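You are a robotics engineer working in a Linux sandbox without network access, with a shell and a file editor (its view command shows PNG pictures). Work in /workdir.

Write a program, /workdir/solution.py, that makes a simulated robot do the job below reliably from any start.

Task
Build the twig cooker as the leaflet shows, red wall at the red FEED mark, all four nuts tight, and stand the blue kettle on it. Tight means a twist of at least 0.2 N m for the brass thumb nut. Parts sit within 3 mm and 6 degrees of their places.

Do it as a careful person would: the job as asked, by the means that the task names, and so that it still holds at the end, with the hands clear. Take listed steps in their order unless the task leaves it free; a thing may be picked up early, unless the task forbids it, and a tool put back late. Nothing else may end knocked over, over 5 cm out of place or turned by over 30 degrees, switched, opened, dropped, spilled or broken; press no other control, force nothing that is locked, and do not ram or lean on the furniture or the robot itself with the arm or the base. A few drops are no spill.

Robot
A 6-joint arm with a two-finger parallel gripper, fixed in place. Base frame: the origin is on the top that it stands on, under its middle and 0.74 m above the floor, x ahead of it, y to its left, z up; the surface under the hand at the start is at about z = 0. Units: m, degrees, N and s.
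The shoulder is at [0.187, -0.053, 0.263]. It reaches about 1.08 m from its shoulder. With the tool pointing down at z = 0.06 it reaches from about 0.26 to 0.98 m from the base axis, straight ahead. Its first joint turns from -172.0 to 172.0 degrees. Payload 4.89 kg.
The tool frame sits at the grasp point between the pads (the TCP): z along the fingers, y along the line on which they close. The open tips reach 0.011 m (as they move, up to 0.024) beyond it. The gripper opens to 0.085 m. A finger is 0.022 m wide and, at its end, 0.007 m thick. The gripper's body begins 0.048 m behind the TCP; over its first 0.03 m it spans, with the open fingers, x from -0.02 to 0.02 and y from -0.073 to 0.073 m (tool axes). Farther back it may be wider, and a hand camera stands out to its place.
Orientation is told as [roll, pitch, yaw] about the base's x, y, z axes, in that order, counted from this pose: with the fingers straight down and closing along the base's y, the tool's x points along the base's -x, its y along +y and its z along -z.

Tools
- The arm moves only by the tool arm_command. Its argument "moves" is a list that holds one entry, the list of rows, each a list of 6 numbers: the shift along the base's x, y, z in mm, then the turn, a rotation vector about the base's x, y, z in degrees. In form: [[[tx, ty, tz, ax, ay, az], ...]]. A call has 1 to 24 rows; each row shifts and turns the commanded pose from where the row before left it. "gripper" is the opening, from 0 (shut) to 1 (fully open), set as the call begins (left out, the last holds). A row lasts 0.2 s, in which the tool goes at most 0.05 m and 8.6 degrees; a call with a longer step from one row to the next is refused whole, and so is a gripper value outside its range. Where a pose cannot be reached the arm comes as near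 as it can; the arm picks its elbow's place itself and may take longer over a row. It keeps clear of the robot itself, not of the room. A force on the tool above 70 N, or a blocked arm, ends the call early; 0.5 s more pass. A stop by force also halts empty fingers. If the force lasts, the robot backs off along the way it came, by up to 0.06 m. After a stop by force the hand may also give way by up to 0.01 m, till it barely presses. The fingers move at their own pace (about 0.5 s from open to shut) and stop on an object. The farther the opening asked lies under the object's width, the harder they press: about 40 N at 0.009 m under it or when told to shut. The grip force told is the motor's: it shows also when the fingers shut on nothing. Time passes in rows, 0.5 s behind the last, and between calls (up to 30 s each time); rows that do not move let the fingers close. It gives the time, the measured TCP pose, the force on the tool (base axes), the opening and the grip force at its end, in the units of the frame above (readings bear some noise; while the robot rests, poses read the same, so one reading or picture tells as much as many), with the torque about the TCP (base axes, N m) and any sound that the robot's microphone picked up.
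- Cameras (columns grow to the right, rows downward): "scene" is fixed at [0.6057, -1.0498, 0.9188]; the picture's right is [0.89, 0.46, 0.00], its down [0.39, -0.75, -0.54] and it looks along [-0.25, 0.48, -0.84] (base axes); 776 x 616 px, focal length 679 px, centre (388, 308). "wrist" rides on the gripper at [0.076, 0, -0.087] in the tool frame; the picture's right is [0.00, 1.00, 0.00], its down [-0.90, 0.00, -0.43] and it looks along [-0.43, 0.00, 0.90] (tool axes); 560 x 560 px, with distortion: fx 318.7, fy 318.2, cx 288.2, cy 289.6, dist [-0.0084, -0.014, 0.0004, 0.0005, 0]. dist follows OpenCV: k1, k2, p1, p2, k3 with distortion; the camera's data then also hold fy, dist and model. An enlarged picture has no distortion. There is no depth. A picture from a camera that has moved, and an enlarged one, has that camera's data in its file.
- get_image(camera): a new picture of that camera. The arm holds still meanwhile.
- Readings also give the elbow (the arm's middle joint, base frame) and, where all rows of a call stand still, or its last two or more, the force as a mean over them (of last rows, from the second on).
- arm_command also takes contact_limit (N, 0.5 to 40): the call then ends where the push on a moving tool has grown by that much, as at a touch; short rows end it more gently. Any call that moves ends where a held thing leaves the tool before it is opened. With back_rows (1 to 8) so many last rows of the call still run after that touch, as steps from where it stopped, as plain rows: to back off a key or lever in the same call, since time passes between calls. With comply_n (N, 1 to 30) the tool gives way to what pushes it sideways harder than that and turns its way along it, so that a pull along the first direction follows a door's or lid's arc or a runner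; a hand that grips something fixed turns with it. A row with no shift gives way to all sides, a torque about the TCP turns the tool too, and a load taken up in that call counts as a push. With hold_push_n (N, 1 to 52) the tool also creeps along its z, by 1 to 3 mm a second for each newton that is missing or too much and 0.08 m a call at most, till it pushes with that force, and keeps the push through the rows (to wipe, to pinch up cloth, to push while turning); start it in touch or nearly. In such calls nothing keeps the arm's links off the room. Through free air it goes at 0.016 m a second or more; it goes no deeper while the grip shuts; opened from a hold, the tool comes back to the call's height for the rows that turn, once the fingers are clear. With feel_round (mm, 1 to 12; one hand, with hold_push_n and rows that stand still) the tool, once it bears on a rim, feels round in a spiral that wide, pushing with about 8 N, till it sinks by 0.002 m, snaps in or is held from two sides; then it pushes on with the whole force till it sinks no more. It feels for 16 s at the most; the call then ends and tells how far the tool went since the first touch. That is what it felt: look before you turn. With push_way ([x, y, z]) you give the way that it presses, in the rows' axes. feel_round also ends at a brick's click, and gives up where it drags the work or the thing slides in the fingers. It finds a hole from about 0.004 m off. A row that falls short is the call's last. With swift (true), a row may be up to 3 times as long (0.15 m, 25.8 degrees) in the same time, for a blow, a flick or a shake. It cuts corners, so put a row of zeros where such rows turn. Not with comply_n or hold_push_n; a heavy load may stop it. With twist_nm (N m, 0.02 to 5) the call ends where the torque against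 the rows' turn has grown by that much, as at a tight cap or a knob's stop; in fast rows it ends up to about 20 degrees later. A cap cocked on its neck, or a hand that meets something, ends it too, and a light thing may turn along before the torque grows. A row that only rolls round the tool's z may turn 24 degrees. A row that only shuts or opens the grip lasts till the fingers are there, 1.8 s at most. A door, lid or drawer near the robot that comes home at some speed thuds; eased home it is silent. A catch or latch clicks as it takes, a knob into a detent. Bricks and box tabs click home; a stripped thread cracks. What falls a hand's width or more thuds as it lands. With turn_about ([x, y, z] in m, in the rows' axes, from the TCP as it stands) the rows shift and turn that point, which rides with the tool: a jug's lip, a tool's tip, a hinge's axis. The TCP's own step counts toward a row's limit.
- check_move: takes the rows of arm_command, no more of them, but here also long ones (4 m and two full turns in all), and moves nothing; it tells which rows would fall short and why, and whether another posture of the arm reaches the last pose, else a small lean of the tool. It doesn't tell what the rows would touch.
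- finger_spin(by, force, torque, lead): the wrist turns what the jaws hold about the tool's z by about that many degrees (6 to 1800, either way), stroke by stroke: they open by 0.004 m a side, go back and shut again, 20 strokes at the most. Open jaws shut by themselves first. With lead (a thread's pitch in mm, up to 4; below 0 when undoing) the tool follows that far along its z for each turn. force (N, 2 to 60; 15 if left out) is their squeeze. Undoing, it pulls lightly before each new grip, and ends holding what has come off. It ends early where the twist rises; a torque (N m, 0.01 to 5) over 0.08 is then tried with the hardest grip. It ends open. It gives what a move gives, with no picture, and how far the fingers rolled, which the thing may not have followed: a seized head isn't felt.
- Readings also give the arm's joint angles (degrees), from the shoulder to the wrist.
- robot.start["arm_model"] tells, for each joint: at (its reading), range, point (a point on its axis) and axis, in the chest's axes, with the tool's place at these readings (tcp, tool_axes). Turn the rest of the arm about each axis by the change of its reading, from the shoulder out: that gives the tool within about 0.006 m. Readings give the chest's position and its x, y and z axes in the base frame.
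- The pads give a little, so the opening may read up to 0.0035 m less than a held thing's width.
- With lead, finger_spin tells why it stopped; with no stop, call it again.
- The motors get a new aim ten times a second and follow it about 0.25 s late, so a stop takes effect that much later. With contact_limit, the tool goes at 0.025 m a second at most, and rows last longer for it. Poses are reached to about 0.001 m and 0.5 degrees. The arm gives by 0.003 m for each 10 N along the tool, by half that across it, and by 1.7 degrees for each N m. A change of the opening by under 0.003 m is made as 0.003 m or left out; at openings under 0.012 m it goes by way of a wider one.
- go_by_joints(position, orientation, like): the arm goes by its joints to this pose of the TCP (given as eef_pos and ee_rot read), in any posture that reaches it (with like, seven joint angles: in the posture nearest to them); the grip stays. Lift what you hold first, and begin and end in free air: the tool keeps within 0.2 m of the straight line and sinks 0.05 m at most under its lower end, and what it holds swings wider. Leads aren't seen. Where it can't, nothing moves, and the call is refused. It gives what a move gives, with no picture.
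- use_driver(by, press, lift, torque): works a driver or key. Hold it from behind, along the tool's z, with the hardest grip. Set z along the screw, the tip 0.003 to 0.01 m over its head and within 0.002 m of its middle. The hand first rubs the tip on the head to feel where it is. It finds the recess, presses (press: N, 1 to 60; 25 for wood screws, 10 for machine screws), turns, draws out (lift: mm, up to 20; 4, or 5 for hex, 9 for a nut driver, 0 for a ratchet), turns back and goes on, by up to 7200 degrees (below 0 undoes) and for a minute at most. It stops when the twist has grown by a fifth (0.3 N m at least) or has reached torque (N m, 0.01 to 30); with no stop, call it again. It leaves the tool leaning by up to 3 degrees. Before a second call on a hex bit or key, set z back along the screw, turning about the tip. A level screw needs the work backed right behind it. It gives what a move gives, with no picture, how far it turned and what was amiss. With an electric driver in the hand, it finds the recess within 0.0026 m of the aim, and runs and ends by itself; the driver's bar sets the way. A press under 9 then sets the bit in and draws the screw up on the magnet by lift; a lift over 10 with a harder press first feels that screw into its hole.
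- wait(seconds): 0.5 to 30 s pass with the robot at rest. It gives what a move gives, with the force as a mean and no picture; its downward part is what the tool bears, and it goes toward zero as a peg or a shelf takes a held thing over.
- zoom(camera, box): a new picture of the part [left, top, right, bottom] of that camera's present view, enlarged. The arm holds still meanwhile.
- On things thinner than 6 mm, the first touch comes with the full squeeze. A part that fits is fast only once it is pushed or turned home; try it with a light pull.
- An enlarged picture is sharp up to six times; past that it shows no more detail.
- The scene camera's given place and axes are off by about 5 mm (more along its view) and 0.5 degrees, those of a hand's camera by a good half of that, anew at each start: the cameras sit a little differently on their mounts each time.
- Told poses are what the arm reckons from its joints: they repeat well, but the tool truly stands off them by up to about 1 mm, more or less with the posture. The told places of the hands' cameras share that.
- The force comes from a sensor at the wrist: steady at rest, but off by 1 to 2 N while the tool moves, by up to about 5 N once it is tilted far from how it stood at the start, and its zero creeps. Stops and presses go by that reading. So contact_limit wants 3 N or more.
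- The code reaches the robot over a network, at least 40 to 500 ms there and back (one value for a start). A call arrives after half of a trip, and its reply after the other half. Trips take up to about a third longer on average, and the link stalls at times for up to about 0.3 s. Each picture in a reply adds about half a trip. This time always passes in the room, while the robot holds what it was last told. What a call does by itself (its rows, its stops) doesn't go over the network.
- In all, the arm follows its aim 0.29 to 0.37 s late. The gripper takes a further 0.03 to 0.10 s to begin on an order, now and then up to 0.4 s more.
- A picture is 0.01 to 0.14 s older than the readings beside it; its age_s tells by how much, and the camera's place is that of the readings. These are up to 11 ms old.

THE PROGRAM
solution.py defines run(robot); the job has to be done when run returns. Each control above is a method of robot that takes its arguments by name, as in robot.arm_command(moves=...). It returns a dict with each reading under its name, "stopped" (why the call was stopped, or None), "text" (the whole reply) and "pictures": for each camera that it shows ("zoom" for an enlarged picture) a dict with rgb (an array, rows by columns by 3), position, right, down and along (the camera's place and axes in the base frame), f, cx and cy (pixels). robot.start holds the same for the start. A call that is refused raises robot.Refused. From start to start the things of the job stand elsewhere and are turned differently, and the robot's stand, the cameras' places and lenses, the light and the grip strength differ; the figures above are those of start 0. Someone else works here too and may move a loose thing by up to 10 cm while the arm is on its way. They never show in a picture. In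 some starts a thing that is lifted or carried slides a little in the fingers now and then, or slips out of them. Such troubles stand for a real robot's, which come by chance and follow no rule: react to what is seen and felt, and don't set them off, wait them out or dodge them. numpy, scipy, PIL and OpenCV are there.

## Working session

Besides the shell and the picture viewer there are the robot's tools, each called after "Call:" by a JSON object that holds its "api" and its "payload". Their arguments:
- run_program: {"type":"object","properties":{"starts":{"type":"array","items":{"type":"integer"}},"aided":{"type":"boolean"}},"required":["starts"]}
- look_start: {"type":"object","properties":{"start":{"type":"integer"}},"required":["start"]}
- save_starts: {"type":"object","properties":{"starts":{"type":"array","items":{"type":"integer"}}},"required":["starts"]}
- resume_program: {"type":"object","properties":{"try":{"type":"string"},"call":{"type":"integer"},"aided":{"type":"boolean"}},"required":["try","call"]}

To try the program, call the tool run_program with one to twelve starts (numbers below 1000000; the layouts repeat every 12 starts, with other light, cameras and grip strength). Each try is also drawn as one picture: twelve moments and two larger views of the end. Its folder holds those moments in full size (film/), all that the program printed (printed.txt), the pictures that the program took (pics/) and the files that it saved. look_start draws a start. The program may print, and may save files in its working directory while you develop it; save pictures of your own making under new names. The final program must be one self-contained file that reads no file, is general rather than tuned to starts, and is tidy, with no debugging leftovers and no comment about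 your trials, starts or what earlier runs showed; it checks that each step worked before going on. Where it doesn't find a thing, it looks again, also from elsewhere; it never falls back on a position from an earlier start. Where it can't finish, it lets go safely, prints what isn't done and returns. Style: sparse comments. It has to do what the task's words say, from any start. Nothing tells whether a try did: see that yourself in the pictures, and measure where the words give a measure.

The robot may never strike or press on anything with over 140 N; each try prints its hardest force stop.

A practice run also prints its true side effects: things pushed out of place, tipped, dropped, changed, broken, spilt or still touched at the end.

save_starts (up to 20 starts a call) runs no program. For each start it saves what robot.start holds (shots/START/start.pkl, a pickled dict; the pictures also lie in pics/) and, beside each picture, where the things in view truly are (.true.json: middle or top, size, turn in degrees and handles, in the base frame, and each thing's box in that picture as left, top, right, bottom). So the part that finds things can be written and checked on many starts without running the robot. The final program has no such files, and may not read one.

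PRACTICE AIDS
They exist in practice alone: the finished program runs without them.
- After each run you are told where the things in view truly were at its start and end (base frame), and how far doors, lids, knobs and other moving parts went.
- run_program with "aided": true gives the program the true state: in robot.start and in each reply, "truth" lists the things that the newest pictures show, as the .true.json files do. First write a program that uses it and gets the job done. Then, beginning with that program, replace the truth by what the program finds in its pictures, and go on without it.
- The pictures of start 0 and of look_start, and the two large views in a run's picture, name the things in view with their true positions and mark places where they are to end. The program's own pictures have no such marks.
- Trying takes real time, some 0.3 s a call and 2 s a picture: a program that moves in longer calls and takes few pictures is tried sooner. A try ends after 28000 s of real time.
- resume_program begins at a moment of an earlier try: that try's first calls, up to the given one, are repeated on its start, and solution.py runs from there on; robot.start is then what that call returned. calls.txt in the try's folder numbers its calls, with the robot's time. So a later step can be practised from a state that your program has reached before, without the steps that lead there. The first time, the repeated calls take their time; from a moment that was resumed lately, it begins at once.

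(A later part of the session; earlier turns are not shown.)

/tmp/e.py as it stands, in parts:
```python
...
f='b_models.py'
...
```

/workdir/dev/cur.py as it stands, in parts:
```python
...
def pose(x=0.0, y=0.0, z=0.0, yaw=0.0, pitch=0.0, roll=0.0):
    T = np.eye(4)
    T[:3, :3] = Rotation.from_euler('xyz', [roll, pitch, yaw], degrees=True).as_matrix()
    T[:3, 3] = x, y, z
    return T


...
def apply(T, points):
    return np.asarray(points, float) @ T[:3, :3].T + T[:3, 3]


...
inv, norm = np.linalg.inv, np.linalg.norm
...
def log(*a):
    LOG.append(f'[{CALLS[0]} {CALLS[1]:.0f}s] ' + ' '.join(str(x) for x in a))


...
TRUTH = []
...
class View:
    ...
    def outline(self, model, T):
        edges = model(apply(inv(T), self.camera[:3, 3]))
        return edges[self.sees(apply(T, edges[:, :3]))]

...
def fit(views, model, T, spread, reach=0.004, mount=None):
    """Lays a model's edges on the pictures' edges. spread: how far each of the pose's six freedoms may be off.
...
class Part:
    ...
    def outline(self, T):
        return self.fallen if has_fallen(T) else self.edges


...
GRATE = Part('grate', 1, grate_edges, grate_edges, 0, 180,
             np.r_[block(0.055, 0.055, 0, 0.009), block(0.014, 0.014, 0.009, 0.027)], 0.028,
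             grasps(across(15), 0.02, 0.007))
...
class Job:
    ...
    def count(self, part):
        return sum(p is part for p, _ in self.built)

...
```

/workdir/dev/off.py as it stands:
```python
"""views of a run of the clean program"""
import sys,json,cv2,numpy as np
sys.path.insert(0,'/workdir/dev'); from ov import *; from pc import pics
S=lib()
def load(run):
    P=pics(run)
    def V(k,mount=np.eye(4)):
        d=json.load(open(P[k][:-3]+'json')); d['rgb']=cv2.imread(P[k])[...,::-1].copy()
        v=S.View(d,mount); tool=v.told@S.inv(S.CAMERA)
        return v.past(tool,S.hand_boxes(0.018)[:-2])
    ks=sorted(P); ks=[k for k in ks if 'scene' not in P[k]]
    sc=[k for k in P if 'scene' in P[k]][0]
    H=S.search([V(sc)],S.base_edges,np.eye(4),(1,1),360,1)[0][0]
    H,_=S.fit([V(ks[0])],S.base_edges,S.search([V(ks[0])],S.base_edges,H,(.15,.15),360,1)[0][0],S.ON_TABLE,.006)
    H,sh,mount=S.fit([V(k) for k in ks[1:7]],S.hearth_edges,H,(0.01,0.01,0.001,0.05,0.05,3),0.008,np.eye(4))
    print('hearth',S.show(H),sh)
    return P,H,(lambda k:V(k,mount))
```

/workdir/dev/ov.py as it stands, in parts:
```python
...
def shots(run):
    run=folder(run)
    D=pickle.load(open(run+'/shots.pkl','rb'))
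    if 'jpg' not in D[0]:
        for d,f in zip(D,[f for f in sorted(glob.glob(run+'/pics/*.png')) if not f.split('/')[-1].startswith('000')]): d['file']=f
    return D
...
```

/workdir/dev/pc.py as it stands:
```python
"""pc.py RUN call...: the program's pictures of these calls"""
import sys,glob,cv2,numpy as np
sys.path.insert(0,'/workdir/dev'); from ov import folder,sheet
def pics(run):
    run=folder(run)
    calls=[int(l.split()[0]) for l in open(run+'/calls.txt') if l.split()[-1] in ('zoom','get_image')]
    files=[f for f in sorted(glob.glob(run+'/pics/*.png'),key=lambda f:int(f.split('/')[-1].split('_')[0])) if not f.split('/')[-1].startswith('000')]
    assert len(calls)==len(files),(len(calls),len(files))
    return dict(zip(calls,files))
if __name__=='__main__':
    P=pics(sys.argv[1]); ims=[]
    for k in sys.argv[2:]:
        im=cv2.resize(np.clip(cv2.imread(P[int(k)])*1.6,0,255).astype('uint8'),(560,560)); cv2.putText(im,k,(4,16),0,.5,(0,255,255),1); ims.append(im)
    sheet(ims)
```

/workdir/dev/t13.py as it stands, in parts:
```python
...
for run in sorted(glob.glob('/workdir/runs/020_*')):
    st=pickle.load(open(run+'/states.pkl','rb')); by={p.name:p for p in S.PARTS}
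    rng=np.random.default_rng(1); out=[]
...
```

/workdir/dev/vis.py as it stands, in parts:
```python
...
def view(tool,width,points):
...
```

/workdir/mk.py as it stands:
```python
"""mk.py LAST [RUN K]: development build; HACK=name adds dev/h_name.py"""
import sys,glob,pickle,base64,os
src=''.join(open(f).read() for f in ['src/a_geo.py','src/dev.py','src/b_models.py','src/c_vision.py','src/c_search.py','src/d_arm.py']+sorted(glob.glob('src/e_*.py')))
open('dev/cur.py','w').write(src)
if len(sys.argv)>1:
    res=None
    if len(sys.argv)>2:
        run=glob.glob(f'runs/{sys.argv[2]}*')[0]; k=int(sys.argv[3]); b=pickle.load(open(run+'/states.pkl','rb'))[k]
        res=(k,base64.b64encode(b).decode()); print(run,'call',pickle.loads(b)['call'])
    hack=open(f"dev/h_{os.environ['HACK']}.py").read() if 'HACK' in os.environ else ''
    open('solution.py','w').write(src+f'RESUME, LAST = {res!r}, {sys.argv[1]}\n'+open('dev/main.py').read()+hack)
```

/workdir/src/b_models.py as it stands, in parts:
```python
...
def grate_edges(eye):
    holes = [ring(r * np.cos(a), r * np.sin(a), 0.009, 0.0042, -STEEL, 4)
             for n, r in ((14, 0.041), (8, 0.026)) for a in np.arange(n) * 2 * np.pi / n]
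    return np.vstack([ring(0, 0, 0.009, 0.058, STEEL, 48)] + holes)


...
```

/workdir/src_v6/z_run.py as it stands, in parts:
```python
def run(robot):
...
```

```bash
cd /workdir && cat > /tmp/c.py <<'E'
import sys,glob; sys.path.insert(0,'/workdir/dev')
from off import *
from multiprocessing import Pool
def through(eye):
    def thru(e):
        E=S.grate_edges(e)[48:]; p=E[:,:3]+(0,0,.03); ok=np.ones(len(E),bool)
        for z in (.112,.131):
            q=p+(eye-p)*((z-p[:,2])/(eye[2]-p[:,2]))[:,None]; ok&=S.norm(q[:,:2],axis=1)<.038
        return E[ok]
    return thru
def one(run):
    import io,contextlib
    name=run.split('/')[-1]
    try:
        with contextlib.redirect_stdout(io.StringIO()):
            if glob.glob(run+'/shots.pkl'):
                D=shots(name); H=pickle.loads(pickle.load(open(run+'/states.pkl','rb'))[1])['hearth']; ks=range(len(D)); V=lambda k:view(S,D[k])
            else: P,H,V=load(name); ks=sorted(P)
    except Exception as e: return name+' '+repr(e)
    G=None; C=H; out=[]; first=None
    for k in ks:
        v=V(k); eye=S.apply(S.inv(C),v.camera[:3,3])
        if S.norm(eye[:2])>.16 or eye[2]>.4: continue
        if first is None:
            for yaw in (0,):
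                G0=H@S.pose(z=.03)
                if len(v.outline(S.grate_edges,G0))>120:
                    T,sh=S.fit([v],lambda e:S.grate_edges(e)[:48],G0,S.IN_PLACE)
                    if sh>.9 and abs((T-G0)[2,3])<.0012:
                        T,sh=max((S.fit([v],S.grate_edges,T@S.pose(yaw=a),S.IN_PLACE) for a in range(0,180,6)),key=lambda f:f[1])
                        if sh>.9: G=T; first=(S.inv(H)@T)[:2,3]*1000
            continue
        if len(v.outline(through(eye),G))<16 or len(v.outline(S.closed_edges,C))<60: continue
        T,sh=max((S.fit([v],S.closed_edges,C@S.pose(x,y),(0.0015,0.0015,0.0002,0.01,0.01,0.5),0.003) for x,y in ((0,0),(.002,0),(-.002,0),(0,.002),(0,-.002))),key=lambda f:f[1])
        if sh<.7: continue
        C=T
        T,sh=max((S.fit([v],through(eye),G@S.pose(x,y),(0.0015,0.0015,0.0002,0.01,0.01,1)) for x,y in ((0,0),(.002,0),(-.002,0),(0,.002),(0,-.002))),key=lambda f:f[1])
        if sh>.7: G=T; out.append((k,(S.inv(C)@G)[:2,3]*1000,(S.inv(H)@C)[:2,3]*1000))
    if first is None or not out: return name+' -'
    return f'{name} placed {first.round(1)} first {out[0][0]} {out[0][1].round(1)} last {out[-1][0]} {np.median([o[1] for o in out[-3:]],0).round(1)} hearth {out[-1][2].round(1)}'
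if __name__=='__main__':
    with Pool(6) as p: print('\n'.join(p.map(one,sorted(glob.glob('runs/02[045]_*')+glob.glob('runs/030_*')))))
E
nproc; time OMP_NUM_THREADS=1 python /tmp/c.py; cp /tmp/c.py dev/creep.py
```

```text
2
020_start100 placed [0.1 0.3] first 99 [ 0.9 -0.1] last 177 [0.4 0.2] hearth [0.6 0.9]
020_start101 placed [0.3 0.4] first 126 [0.5 0.7] last 142 [0.6 0.6] hearth [-1.3  0.6]
020_start102 placed [ 0.  -0.8] first 115 [ 1.2 -1.5] last 183 [ 0.8 -1.8] hearth [0.2 1. ]
020_start103 placed [-0.3 -0.8] first 174 [-0.6 -0.2] last 212 [-0.7 -0.1] hearth [ 1.4 -0.2]
020_start104 placed [0.1 0.1] first 105 [0.2 0.8] last 178 [ 0.2 -0.2] hearth [0.7 0.3]
020_start105 placed [-0.2  0. ] first 99 [ 0.9 -0.2] last 171 [0.2 0.2] hearth [ 0.7 -0.2]
020_start106 -
020_start107 -
020_start108 placed [ 0.5 -0.5] first 98 [0.5 0.8] last 104 [0.2 0.8] hearth [ 0.6 -0.9]
020_start109 placed [-0.6 -0.7] first 98 [0.2 0.1] last 178 [0.1 0.1] hearth [ 0.2 -0.5]
020_start110 placed [-0.1 -0.1] first 99 [-1.3 -0.5] last 182 [-0.9 -0.5] hearth [0.5 1.6]
020_start111 placed [ 0.3 -0.2] first 98 [ 0.6 -0.6] last 178 [ 0.9 -0.7] hearth [-1.4  1.7]
024_start204 placed [-0.5 -0. ] first 98 [-0.9  0.7] last 176 [-0.8  0.8] hearth [1. 0.]
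024_start205 placed [ 0.1 -0.2] first 107 [0.7 0.6] last 209 [0.3 0.4] hearth [ 1.  -0.1]
024_start206 placed [ 0.4 -0.9] first 106 [-0.3 -0.5] last 185 [-0.2 -0.6] hearth [0.4 0.7]
024_start207 placed [-0.1  0.2] first 106 [0.1 0.4] last 187 [0.6 0. ] hearth [-1.7  0.8]
024_start208 placed [-0.2 -0. ] first 103 [-0.6 -0.3] last 184 [-0.6 -0.2] hearth [1.4 0.5]
024_start209 placed [-0.9 -0.8] first 98 [-0.4 -1.1] last 179 [-0.2 -0.6] hearth [-1.4  0.3]
024_start210 placed [-0.3 -0.6] first 122 [-0.9 -0.2] last 211 [-0.8 -0.3] hearth [ 2.  -0.3]
024_start211 placed [-0.2 -0.2] first 185 [-0.4 -0.4] last 211 [-0.7  0.4] hearth [ 0.6 -0.4]
024_start212 placed [0.7 1.3] first 108 [-0.   1.4] last 189 [0.3 1.6] hearth [1.3 0.1]
024_start213 placed [-0.1 -0.9] first 98 [-0.6 -0.7] last 176 [-0.2 -0.7] hearth [ 1.  -0.3]
024_start214 placed [ 0.4 -0.5] first 98 [ 1.  -0.2] last 178 [0.3 0.1] hearth [ 1.1 -0.7]
024_start215 placed [-0.   0.4] first 104 [0.4 0.7] last 176 [0.4 0.7] hearth [-0.2 -0.5]
025_start300 placed [-0.  -0.7] first 336 [-0.4 -0.6] last 588 [-0.7 -0.6] hearth [1.4 0.5]
025_start301 placed [ 0.2 -0.2] first 304 [ 1.1 -0.9] last 474 [ 0.3 -0.9] hearth [0.8 0.8]
025_start302 placed [-0.2 -0.3] first 319 [-0.4 -0.4] last 577 [-0.3 -0.2] hearth [0.1 1.4]
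025_start303 placed [-0.7 -0.2] first 327 [-1.5 -0.8] last 589 [-1.5 -0.7] hearth [-0.2  1.4]
025_start304 -
025_start305 placed [-0.5 -0.2] first 330 [-0.5 -0.1] last 594 [-0.4 -0.1] hearth [-1.2  0.7]
025_start306 placed [-0.6  0.3] first 368 [-0.5 -0.2] last 756 [-0.6 -0.2] hearth [1.1 0.3]
025_start307 placed [-0.6 -0.8] first 297 [-0.4 -1.3] last 554 [-1.1 -1.2] hearth [1.  1.2]
025_start308 placed [ 0.1 -0.3] first 338 [-0.2  0.1] last 570 [0.  0.1] hearth [ 1.4 -0.2]
025_start309 placed [-0.1  0. ] first 295 [ 0.8 -0. ] last 471 [ 0.3 -0. ] hearth [0.4 0.1]
025_start310 placed [ 0.3 -0.1] first 508 [-0.4  0.1] last 595 [-0.4 -0.1] hearth [1.8 0.6]
025_start311 placed [-0.6  0.2] first 354 [ 0.8 -0.5] last 606 [-0.   0.5] hearth [ 0.9 -0.4]
030_start408 -
030_start409 placed [-0.   0.3] first 348 [0.1 0.3] last 605 [-0.1  0.6] hearth [0.8 0.2]
030_start410 placed [0.5 0. ] first 305 [0.3 0.5] last 508 [-0.2 -0.1] hearth [0.3 0.7]
030_start411 placed [0.4 0.2] first 412 [ 0.3 -0.3] last 599 [ 0.4 -0.3] hearth [-1.  1.]
030_start412 placed [-0.1 -0. ] first 329 [-0.3  0.1] last 588 [-0.7  0.3] hearth [1.3 0.1]
030_start413 placed [ 0.4 -0.1] first 306 [0.8 0.1] last 483 [ 0.6 -0.2] hearth [-0.7  0.4]
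030_start414 -
030_start415 placed [ 0.1 -0.3] first 348 [ 0.5 -0.1] last 611 [-3.9  0.7] hearth [ 2.3 -0.5]
030_start416 placed [-0.1  0.2] first 325 [-0.   0.4] last 625 [-0.   0.6] hearth [1.1 0.3]
030_start417 placed [0.2 0.2] first 344 [ 1.3 -0.6] last 517 [ 0.4 -0. ] hearth [1.  0.2]
030_start418 placed [ 0.2 -0.6] first 377 [-0.3 -0.3] last 638 [-0.4 -0.2] hearth [0.6 0.7]
030_start419 -
real	5m6.368s
user	9m31.430s
sys	0m5.234s
```

```bash
cd /workdir && cat > dev/h_tr.py <<'E'
def HACK(job):
    look = job.arm.look

    def looked(*a):
        view = look(*a)
        if job.count(GRATE):
            log('TR', [(t['name'].split()[-1], [round(c * 1000) for c in t['centre'][:2]]) for t in TRUTH if t['name'].split()[-1] in ('hearth', 'pan', 'grate')])
        return view
    job.arm.look = looked
E
HACK=tr python mk.py 18; python dev/pc.py 030_start419 243 247 249 251 263 265 267 279 281 294 298 313
```

```text
(no output)
```

View /workdir/v/a.png

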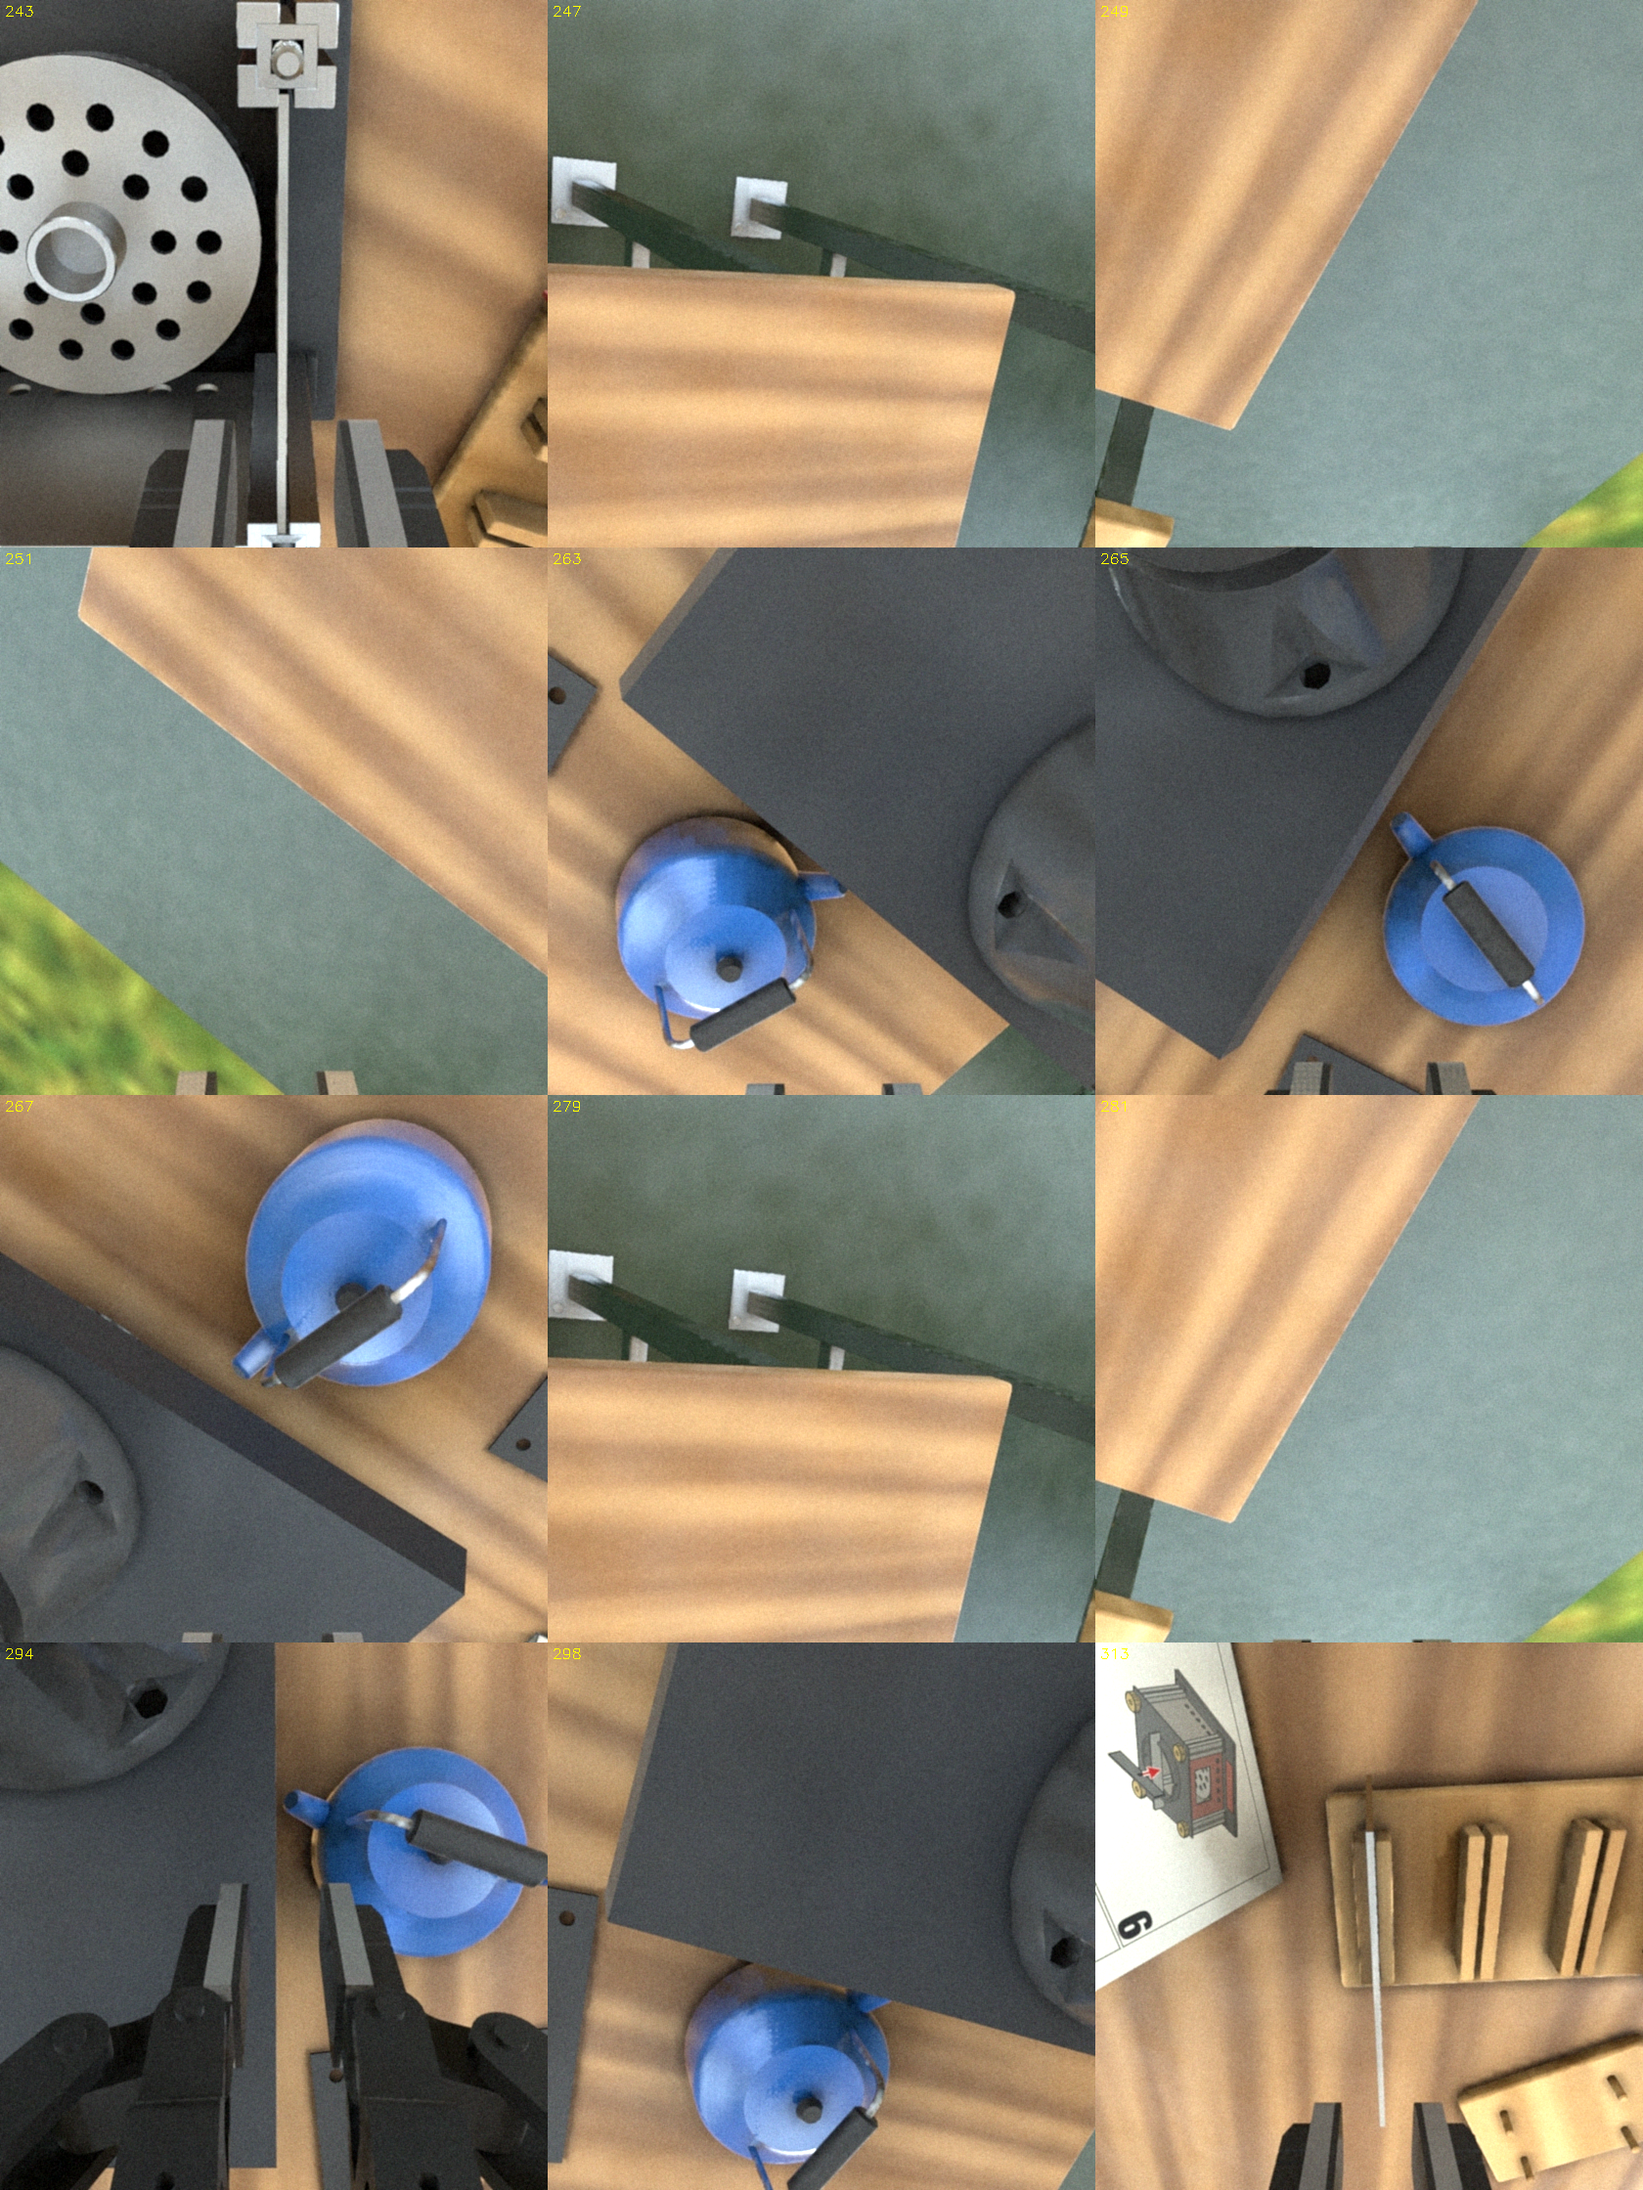

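Call:
{"api": "run_program", "payload": {"starts": [408,415,417,419], "aided": true}}

```text
start 408: the program ran to its end; ended at 1170 s after 619 calls; force stops 0; side effects: none; picture: runs/032_start408/film.png
truly, at the start (base frame, m): cooker hearth middle [0.278, -0.517, 0.065], turned 85.0 degrees; grooved post middle [0.353, -0.955, 0.062], turned 62.0 degrees; grooved post middle [0.377, -0.911, 0.062], turned 62.0 degrees; grooved post middle [0.292, -0.922, 0.062], turned 62.0 degrees; grooved post middle [0.315, -0.878, 0.062], turned 62.0 degrees; feed wall middle [0.393, -0.727, 0.06], turned 86.0 degrees; vented wall middle [0.343, -0.723, 0.06], turned 86.0 degrees; vented wall middle [0.293, -0.719, 0.06], turned 86.0 degrees; vented wall middle [0.243, -0.715, 0.06], turned 86.0 degrees; ash pan middle [0.446, -0.292, 0.012], turned 84.0 degrees; fire grate middle [0.448, -0.118, 0.014], turned 95.0 degrees; top plate middle [0.239, -0.276, 0.01], turned 87.0 degrees; pot bar middle [0.493, -0.735, 0.022], turned 86.0 degrees; pot bar middle [0.444, -0.731, 0.022], turned 86.0 degrees; blue billy kettle middle [0.198, -0.107, 0.06], turned 167.0 degrees; brass thumb nut middle [0.503, -0.608, 0.009], turned 83.0 degrees
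truly, at the end (base frame, m): cooker hearth middle [0.277, -0.516, 0.065], turned 85.0 degrees; grooved post middle [0.326, -0.585, 0.062], turned -5.0 degrees; grooved post middle [0.337, -0.456, 0.062], turned 86.0 degrees; grooved post middle [0.207, -0.446, 0.062], turned -5.0 degrees; feed wall middle [0.332, -0.52, 0.062], turned 85.0 degrees; vented wall middle [0.271, -0.451, 0.062], turned 176.0 degrees; vented wall middle [0.262, -0.581, 0.062], turned 176.0 degrees; top plate middle [0.267, -0.515, 0.121], turned 85.0 degrees; pot bar middle [0.267, -0.516, 0.135], turned 85.0 degrees; pot bar middle [0.267, -0.516, 0.135], turned 175.0 degrees; blue billy kettle middle [0.267, -0.505, 0.206], turned 86.0 degrees; brass thumb nut middle [0.326, -0.585, 0.124], turned 44.0 degrees; brass thumb nut middle [0.336, -0.456, 0.124], turned 27.0 degrees; brass thumb nut middle [0.207, -0.446, 0.124], turned 40.0 degrees; cooker leaflet middle [-0.007, -0.509, 0.133], turned 96.0 degrees; slotted block middle [0.368, -0.725, 0.016], turned 85.0 degrees

start 415: the program ran to its end; ended at 1256 s after 608 calls; force stops 0; side effects: none; picture: runs/032_start415/film.png
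truly, at the start (base frame, m): cooker hearth middle [0.323, -0.534, 0.065], turned 97.0 degrees; grooved post middle [0.426, -0.9, 0.062], turned 101.0 degrees; grooved post middle [0.416, -0.85, 0.062], turned 101.0 degrees; grooved post middle [0.357, -0.913, 0.062], turned 101.0 degrees; grooved post middle [0.347, -0.863, 0.062], turned 101.0 degrees; feed wall middle [0.378, -0.72, 0.06], turned 98.0 degrees; vented wall middle [0.329, -0.727, 0.06], turned 98.0 degrees; vented wall middle [0.279, -0.734, 0.06], turned 98.0 degrees; vented wall middle [0.23, -0.741, 0.06], turned 98.0 degrees; ash pan middle [0.441, -0.304, 0.012], turned 84.0 degrees; fire grate middle [0.46, -0.15, 0.014], turned 78.0 degrees; top plate middle [0.235, -0.319, 0.01], turned 79.0 degrees; pot bar middle [0.479, -0.706, 0.022], turned 98.0 degrees; pot bar middle [0.429, -0.713, 0.022], turned 98.0 degrees; blue billy kettle middle [0.299, -0.125, 0.06], turned -179.0 degrees; brass thumb nut middle [0.496, -0.612, 0.009], turned 85.0 degrees
truly, at the end (base frame, m): cooker hearth middle [0.323, -0.534, 0.065], turned 97.0 degrees; grooved post middle [0.384, -0.592, 0.062], turned 97.0 degrees; grooved post middle [0.369, -0.463, 0.062], turned 96.0 degrees; grooved post middle [0.254, -0.607, 0.062], turned 96.0 degrees; feed wall middle [0.377, -0.528, 0.062], turned 97.0 degrees; vented wall middle [0.304, -0.47, 0.062], turned -173.0 degrees; vented wall middle [0.318, -0.599, 0.062], turned -173.0 degrees; ash pan middle [0.313, -0.535, 0.024], turned 55.0 degrees; fire grate middle [0.312, -0.535, 0.044], turned 96.0 degrees; top plate middle [0.313, -0.535, 0.121], turned 96.0 degrees; pot bar middle [0.312, -0.534, 0.135], turned 96.0 degrees; pot bar middle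 [0.312, -0.535, 0.135], turned -173.0 degrees; blue billy kettle middle [0.311, -0.524, 0.206], turned 97.0 degrees; brass thumb nut middle [0.384, -0.592, 0.124], turned 74.0 degrees; brass thumb nut middle [0.369, -0.463, 0.124], turned 65.0 degrees; brass thumb nut middle [0.255, -0.607, 0.124], turned -171.0 degrees

start 417: the program ran to its end; ended at 1312 s after 619 calls; force stops 0; side effects: none; picture: runs/032_start417/film.png
truly, at the start (base frame, m): cooker hearth middle [0.289, -0.531, 0.065], turned 104.0 degrees; grooved post middle [0.281, -0.898, 0.062], turned 99.0 degrees; grooved post middle [0.273, -0.849, 0.062], turned 99.0 degrees; grooved post middle [0.212, -0.909, 0.062], turned 99.0 degrees; grooved post middle [0.204, -0.86, 0.062], turned 99.0 degrees; feed wall middle [0.345, -0.735, 0.06], turned 83.0 degrees; vented wall middle [0.295, -0.728, 0.06], turned 83.0 degrees; vented wall middle [0.246, -0.722, 0.06], turned 83.0 degrees; vented wall middle [0.196, -0.715, 0.06], turned 83.0 degrees; ash pan middle [0.4, -0.316, 0.012], turned 90.0 degrees; fire grate middle [0.435, -0.122, 0.014], turned 79.0 degrees; top plate middle [0.227, -0.301, 0.01], turned 73.0 degrees; pot bar middle [0.445, -0.748, 0.022], turned 83.0 degrees; pot bar middle [0.395, -0.741, 0.022], turned 83.0 degrees; blue billy kettle middle [0.231, -0.085, 0.06], turned 153.0 degrees; brass thumb nut middle [0.469, -0.635, 0.009], turned 87.0 degrees
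truly, at the end (base frame, m): cooker hearth middle [0.288, -0.53, 0.065], turned 104.0 degrees; grooved post middle [0.356, -0.58, 0.062], turned 104.0 degrees; grooved post middle [0.325, -0.454, 0.062], turned 103.0 degrees; grooved post middle [0.23, -0.611, 0.062], turned 104.0 degrees; feed wall middle [0.341, -0.518, 0.062], turned 104.0 degrees; vented wall middle [0.261, -0.469, 0.062], turned 14.0 degrees; vented wall middle [0.293, -0.596, 0.062], turned 14.0 degrees; fire grate middle [0.277, -0.533, 0.044], turned 103.0 degrees; top plate middle [0.278, -0.533, 0.121], turned 14.0 degrees; pot bar middle [0.277, -0.533, 0.135], turned 104.0 degrees; pot bar middle [0.277, -0.534, 0.135], turned 14.0 degrees; blue billy kettle middle [0.275, -0.521, 0.206], turned 103.0 degrees; brass thumb nut middle [0.356, -0.58, 0.124], turned 74.0 degrees; brass thumb nut middle [0.325, -0.454, 0.124], turned 81.0 degrees; brass thumb nut middle [0.199, -0.485, 0.124], turned 48.0 degrees; brass thumb nut middle [0.23, -0.611, 0.124], turned 51.0 degrees
the grate is not where it was; trying again

start 419: the program ran to its end; ended at 1456 s after 735 calls; force stops 0; side effects: none; picture: runs/032_start419/film.png
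truly, at the start (base frame, m): cooker hearth middle [0.305, -0.512, 0.065], turned 115.0 degrees; grooved post middle [0.371, -0.902, 0.062], turned 117.0 degrees; grooved post middle [0.348, -0.857, 0.062], turned 117.0 degrees; grooved post middle [0.308, -0.934, 0.062], turned 117.0 degrees; grooved post middle [0.286, -0.889, 0.062], turned 117.0 degrees; feed wall middle [0.343, -0.736, 0.06], turned 94.0 degrees; vented wall middle [0.293, -0.74, 0.06], turned 94.0 degrees; vented wall middle [0.244, -0.744, 0.06], turned 94.0 degrees; vented wall middle [0.194, -0.748, 0.06], turned 94.0 degrees; ash pan middle [0.44, -0.315, 0.012], turned 90.0 degrees; fire grate middle [0.456, -0.174, 0.014], turned 81.0 degrees; top plate middle [0.255, -0.282, 0.01], turned 96.0 degrees; pot bar middle [0.444, -0.728, 0.022], turned 94.0 degrees; pot bar middle [0.394, -0.732, 0.022], turned 94.0 degrees; blue billy kettle middle [0.214, -0.095, 0.06], turned 160.0 degrees; brass thumb nut middle [0.494, -0.617, 0.009], turned 97.0 degrees
truly, at the end (base frame, m): cooker hearth middle [0.305, -0.511, 0.065], turned 115.0 degrees; grooved post middle [0.326, -0.429, 0.062], turned 115.0 degrees; grooved post middle [0.264, -0.602, 0.062], turned 115.0 degrees; grooved post middle [0.382, -0.546, 0.062], turned 116.0 degrees; feed wall middle [0.353, -0.488, 0.062], turned 115.0 degrees; vented wall middle [0.323, -0.574, 0.062], turned 25.0 degrees; vented wall middle [0.237, -0.544, 0.062], turned 116.0 degrees; vented wall middle [0.267, -0.458, 0.062], turned 26.0 degrees; ash pan middle [0.295, -0.517, 0.024], turned 86.0 degrees; fire grate middle [0.295, -0.516, 0.044], turned -13.0 degrees; top plate middle [0.295, -0.516, 0.121], turned 25.0 degrees; pot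 bar middle [0.295, -0.516, 0.135], turned 115.0 degrees; pot bar middle [0.294, -0.516, 0.135], turned 25.0 degrees; blue billy kettle middle [0.29, -0.506, 0.206], turned 115.0 degrees; brass thumb nut middle [0.326, -0.429, 0.124], turned 80.0 degrees; brass thumb nut middle [0.208, -0.485, 0.124], turned 53.0 degrees
the vented wall is out of reach; trying again
the vented wall is out of reach; trying again
the arm did not get to [ 0.506 -0.42   0.189]: stopped in row 6: the held thing left the tool; the commanded pose is now the measured one; trying again
the nut had fallen over; trying again
the nut had fallen over; trying again
```

```bash
cd /workdir; ls runs | tail -6; grep -E "spot (vented|feed|bar)|TROUBLE|examined|CHECKPOINT [6-9]$" runs/032_start419/log.txt | cut -c1-150 | head -90; cat src/c_search.py
```

```text
030_start418
030_start419
032_start408
032_start415
032_start417
032_start419
[34 50s] spot feed wall (341.87 -735.76 10.21 | -0.00 0.00 94.98) 1.0 1.27
[34 50s] spot feed wall (341.89 -735.68 10.24 | -0.00 0.00 94.98) 1.0 1.21
[34 50s] spot feed wall (164.85 -1079.32 10.00 | -0.00 -0.00 57.94) 0.64 0.83
[34 50s] spot feed wall (343.50 -758.92 9.89 | 0.00 0.00 94.61) 0.49 0.69
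[34 50s] spot feed wall (400.69 -458.11 9.98 | -0.00 -0.00 115.24) 0.19 0.38
[34 50s] spot vented wall (292.97 -739.12 9.96 | 0.00 0.00 94.17) 0.91 1.38
[34 50s] spot vented wall (341.97 -735.54 10.09 | 0.00 0.00 94.67) 0.89 1.28
[34 50s] spot vented wall (242.82 -742.38 9.90 | 0.00 0.00 96.12) 0.8 1.2
[34 50s] spot vented wall (468.34 -716.32 10.05 | 0.00 0.00 94.65) 0.64 0.92
[34 50s] spot vented wall (193.77 -746.71 9.84 | -0.00 0.00 94.33) 0.52 0.83
[34 50s] spot vented wall (428.10 -734.13 9.91 | 0.00 -0.00 92.88) 0.52 0.79
[34 50s] spot vented wall (489.08 -726.36 9.91 | 0.00 0.00 95.07) 0.45 0.64
[34 50s] spot vented wall (293.00 -739.17 9.90 | 0.00 0.00 94.88) 0.94 1.42
[34 50s] spot vented wall (341.97 -735.53 10.09 | 0.00 0.00 94.62) 0.89 1.27
[34 50s] spot vented wall (243.06 -742.31 9.89 | 0.00 0.00 95.91) 0.81 1.24
[34 50s] spot vented wall (556.03 -975.88 10.00 | 0.00 0.00 89.89) 0.77 1.15
[34 50s] spot vented wall (290.84 -718.76 10.03 | 0.00 -0.00 96.15) 0.74 1.11
[34 50s] spot vented wall (171.70 -1076.52 10.01 | 0.00 -0.00 58.80) 0.52 0.9
[34 50s] spot vented wall (136.45 -728.91 10.00 | 0.00 -0.00 -164.27) 0.41 0.79
[34 50s] spot bar with its notch down (394.28 -730.93 9.81 | 0.00 0.00 94.56) 1.0 1.49
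[34 50s] spot bar with its notch down (444.21 -727.60 9.97 | 0.00 0.00 94.35) 0.98 1.44
[34 50s] spot bar with its notch down (466.97 -711.32 9.87 | 0.00 0.00 94.30) 0.52 0.8
[34 50s] spot bar with its notch down (110.95 -770.58 10.20 | -0.00 -0.00 93.95) 0.43 0.63
[34 50s] spot bar with its notch down (547.15 -712.45 10.04 | -0.00 -0.00 90.15) 0.31 0.49
[34 50s] spot bar with its notch down (170.91 -753.65 10.08 | 0.00 0.00 94.97) 0.18 0.36
[187 343s] CHECKPOINT 6
[218 402s] CHECKPOINT 7
[244 454s] CHECKPOINT 8
[244 454s] TROUBLE the vented wall is out of reach
[253 470s] spot vented wall (485.40 -966.60 9.87 | -0.00 -0.00 -90.24) 0.27 0.4
[253 470s] spot vented wall (484.77 -1001.11 10.16 | -0.00 -0.00 -90.81) 0.27 0.39
[253 470s] spot vented wall (485.55 -944.75 9.72 | -0.00 0.00 -90.16) 0.23 0.37
[253 470s] spot vented wall (485.51 -917.03 9.85 | 0.00 -0.00 -90.00) 0.21 0.32
[253 470s] spot vented wall (484.90 -1043.81 9.95 | -0.00 -0.00 -89.19) 0.19 0.32
[253 470s] spot vented wall (517.19 -905.00 9.97 | 0.00 0.00 -90.25) 0.17 0.28
[253 470s] spot vented wall (516.99 -938.75 10.04 | 0.00 -0.00 89.62) 0.17 0.27
[253 470s] spot vented wall (530.75 -980.99 29.82 | 30.37 1.07 -89.55) 0.17 0.25
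[253 470s] spot vented wall (531.83 -1003.22 28.69 | 30.63 2.13 -88.77) 0.18 0.25
[253 470s] spot vented wall (530.48 -911.95 30.55 | 36.62 0.04 89.93) 0.14 0.22
[253 470s] spot vented wall (536.54 -956.90 32.24 | 33.95 0.21 -90.02) 0.11 0.18
[253 470s] spot vented wall (567.50 -1019.15 30.41 | 35.90 0.00 89.92) 0.09 0.16
[253 470s] spot vented wall (518.72 -949.46 31.24 | 34.00 -0.66 -96.57) 0.02 0.09
[253 470s] spot vented wall (522.49 -919.89 30.21 | 34.20 0.36 -95.89) 0.01 0.08
[253 470s] NOTE examined vented wall []
[262 487s] spot feed wall (343.83 -735.84 10.51 | -0.00 0.00 94.51) 0.97 1.37
[262 487s] spot feed wall (346.07 -763.88 10.39 | -0.00 -0.00 94.66) 0.72 1.04
[262 487s] spot feed wall (341.86 -711.35 10.39 | -0.00 0.00 94.59) 0.69 0.99
[262 487s] spot feed wall (347.70 -782.08 10.29 | -0.00 -0.00 94.92) 0.55 0.79
[262 487s] spot feed wall (339.89 -688.01 10.28 | -0.00 0.00 94.72) 0.48 0.71
[262 487s] spot vented wall (380.80 -731.92 10.19 | -0.00 -0.00 93.82) 0.6 0.88
[262 487s] spot vented wall (344.19 -735.15 9.87 | 0.00 -0.00 94.59) 0.49 0.78
[262 487s] spot vented wall (261.31 -748.81 10.20 | -0.00 -0.00 93.18) 0.4 0.7
[262 487s] spot vented wall (425.13 -729.71 9.93 | 0.00 0.00 98.36) 0.34 0.64
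[262 487s] spot vented wall (493.59 -719.67 10.00 | -0.00 0.00 90.17) 0.39 0.48
[262 487s] spot vented wall (303.12 -730.94 9.96 | 0.00 -0.00 94.73) 0.22 0.45
[262 487s] spot vented wall (444.93 -733.55 10.04 | -0.00 0.00 93.33) 0.31 0.42
[262 487s] spot vented wall (237.60 -543.90 10.00 | 0.00 0.00 115.37) 1.0 1.48
[262 487s] spot vented wall (152.64 -107.94 10.05 | 0.00 -0.00 89.86) 0.96 1.39
[262 487s] spot vented wall (152.61 -133.63 9.99 | 0.00 0.00 89.94) 0.95 1.36
[262 487s] spot vented wall (152.57 -162.97 9.94 | 0.00 -0.00 90.06) 0.93 1.33
[262 487s] spot vented wall (152.44 -82.10 9.99 | 0.00 -0.00 90.35) 0.93 1.31
[262 487s] spot vented wall (228.53 -524.77 10.06 | 0.00 -0.00 115.42) 0.92 1.28
[262 487s] spot vented wall (113.04 -397.50 10.08 | 0.00 -0.00 95.05) 0.36 0.74
[262 487s] spot bar with its notch down (393.63 -731.75 10.02 | -0.00 0.00 94.44) 1.0 1.5
[262 487s] spot bar with its notch down (443.53 -727.80 10.09 | -0.00 0.00 94.39) 0.98 1.44
[262 487s] spot bar with its notch down (343.22 -728.15 10.16 | -0.00 -0.00 94.46) 0.43 0.71
[262 487s] spot bar with its notch down (241.42 -753.57 10.18 | 0.00 -0.00 98.51) 0.34 0.66
[262 487s] spot bar with its notch down (286.99 -732.95 10.09 | 0.00 -0.00 94.39) 0.33 0.64
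[262 487s] spot bar with its notch down (422.58 -722.65 9.92 | 0.00 -0.00 96.44) 0.32 0.48
[262 487s] TROUBLE the vented wall is out of reach
[270 511s] spot vented wall (156.24 -113.73 11.24 | -0.00 0.00 -90.06) 0.37 0.58
[270 511s] spot vented wall (156.30 -91.57 11.31 | -0.00 0.00 -90.04) 0.34 0.56
[270 511s] spot vented wall (156.16 -141.56 11.12 | -0.00 0.00 -90.09) 0.29 0.47
[270 511s] spot vented wall (219.82 -104.63 10.82 | 0.00 -0.00 -21.23) 0.26 0.44
[270 511s] spot vented wall (156.03 -163.19 10.93 | -0.00 -0.00 89.91) 0.27 0.42
[270 511s] spot vented wall (154.59 -55.62 10.12 | -0.00 -0.00 -87.92) 0.16 0.36
[270 511s] spot vented wall (191.80 -93.88 26.24 | 35.43 2.59 64.94) 0.18 0.35
[270 511s] spot vented wall (249.80 -171.23 37.66 | 35.42 3.69 -108.23) 0.22 0.34
[270 511s] spot vented wall (205.72 -85.22 9.99 | 0.00 -0.00 -12.32) 0.17 0.33
[270 511s] spot vented wall (180.44 -56.56 30.19 | 35.81 4.44 24.88) 0.16 0.3
[270 511s] spot vented wall (228.69 -42.16 28.66 | 34.89 2.98 -24.97) 0.14 0.3
[270 511s] spot vented wall (97.37 -154.36 26.69 | 36.07 -2.12 87.86) 0.16 0.3
[270 511s] spot vented wall (187.63 -141.23 27.55 | 33.38 -1.24 159.41) 0.15 0.29
[270 511s] spot vented wall (232.91 -152.58 29.64 | 33.83 -1.79 -149.58) 0.12 0.29
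[270 511s] NOTE examined vented wall []
[279 524s] spot feed wall (343.66 -735.38 9.76 | 0.00 0.00 95.07) 1.0 1.23
[279 524s] spot feed wall (343.73 -735.29 9.82 | 0.00 -0.00 95.21) 1.0 1.18
[279 524s] spot feed wall (345.60 -758.61 10.01 | -0.00 -0.00 93.97) 0.34 0.5
[279 524s] spot feed wall (400.58 -457.59 9.98 | -0.00 -0.00 115.67) 0.18 0.36
[279 524s] spot feed wall (409.17 -475.76 9.98 | 0.00 0.00 115.43) 0.15 0.33
def search(views, model, area, half, period, count):
    """The upright poses where the model's outline, seen from above, best meets the pictures' edges.

    They lie within half (x, y) of the pose area, and their yaws span period degrees.
    """
    edges = model(np.array([0, 0.001, 10.0]))
    edges = edges[edges[:, 9:].any(1)]
    size = norm(edges[:, :2], axis=1).max()
    cell = np.clip(size / 36, 0.0015, 0.004)
    pad, (nx, ny) = int(size / cell) + 2, (2 * int(h / cell) + 1 for h in half)
    xs, ys = ((np.arange(n + 2 * pad) - n // 2 - pad) * cell for n in (nx, ny))

    @cache
    def slopes(z, hue):
        grid = apply(area, np.dstack(np.broadcast_arrays(xs, ys[:, None], z)))
        layers, eyes = [], np.zeros(grid.shape[:2], np.float32)
        for view in views:
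            seen = cv2.resize(view.sees(grid[::6, ::6]).astype(np.float32), eyes.shape[::-1]) > 0.99
            if seen.any():
                box = tuple(slice(i.min(), i.max() + 1) for i in np.nonzero(seen))
                top = cv2.GaussianBlur(view.sample(view.project(grid[box])) @ np.float32(hue), (0, 0), 0.7)
                gx, gy = (cv2.Sobel(top, -1, *d, scale=-0.125) for d in ((1, 0), (0, 1)))
                strength = np.hypot(gx, gy) + 1e-6
                layers.append((box, gx / strength, gy / strength, np.clip(strength / 5 - 0.2, 0, 1) * seen[box]))
                eyes += seen
        return layers, 255 / np.maximum(eyes, 1)

    @cache
    def response(z, hue, way):
        layers, scale = slopes(z, hue)
        total, c, s = np.zeros_like(scale), float(np.cos(way * np.pi / 8)), float(np.sin(way * np.pi / 8))
        for box, gx, gy, strength in layers:
            total[box] += cv2.dilate(np.clip((gx * c + gy * s) * 5 - 3.8, 0, 1) * strength, np.ones((2, 2)))
        return (total * scale).astype(np.uint16)

    best, yaws = np.zeros((ny, nx), np.uint16), np.zeros((ny, nx), np.float32)
    for yaw in np.arange(-period / 2, period / 2, min(10, np.degrees(1.5 * cell / size))):
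        score = np.zeros((ny, nx), np.uint16)
        for edge in turned(edges, pose(yaw=yaw)):
            j, i = np.rint(edge[:2] / cell + 0.5).astype(int) + pad
            out = np.cross(edge[3:6], UP)
            out *= np.sign(out @ edge[6:9])
            way = round(np.arctan2(out[1], out[0]) * 8 / np.pi) % 16
            score += response(round(edge[2], 3), tuple(edge[9:]), way)[i:i + ny, j:j + nx]
        yaws[score > best] = yaw
        best = np.maximum(best, score)
    found = []
    for _ in range(count):
        i, j = np.unravel_index(best.argmax(), best.shape)
        found.append((area @ pose(xs[j + pad], ys[i + pad], 0, yaws[i, j]), best[i, j] / 255 / len(edges)))
        cv2.circle(best, (int(j), int(i)), int(min(size, 0.02) / cell) + 2, 0, -1)
    return found
```

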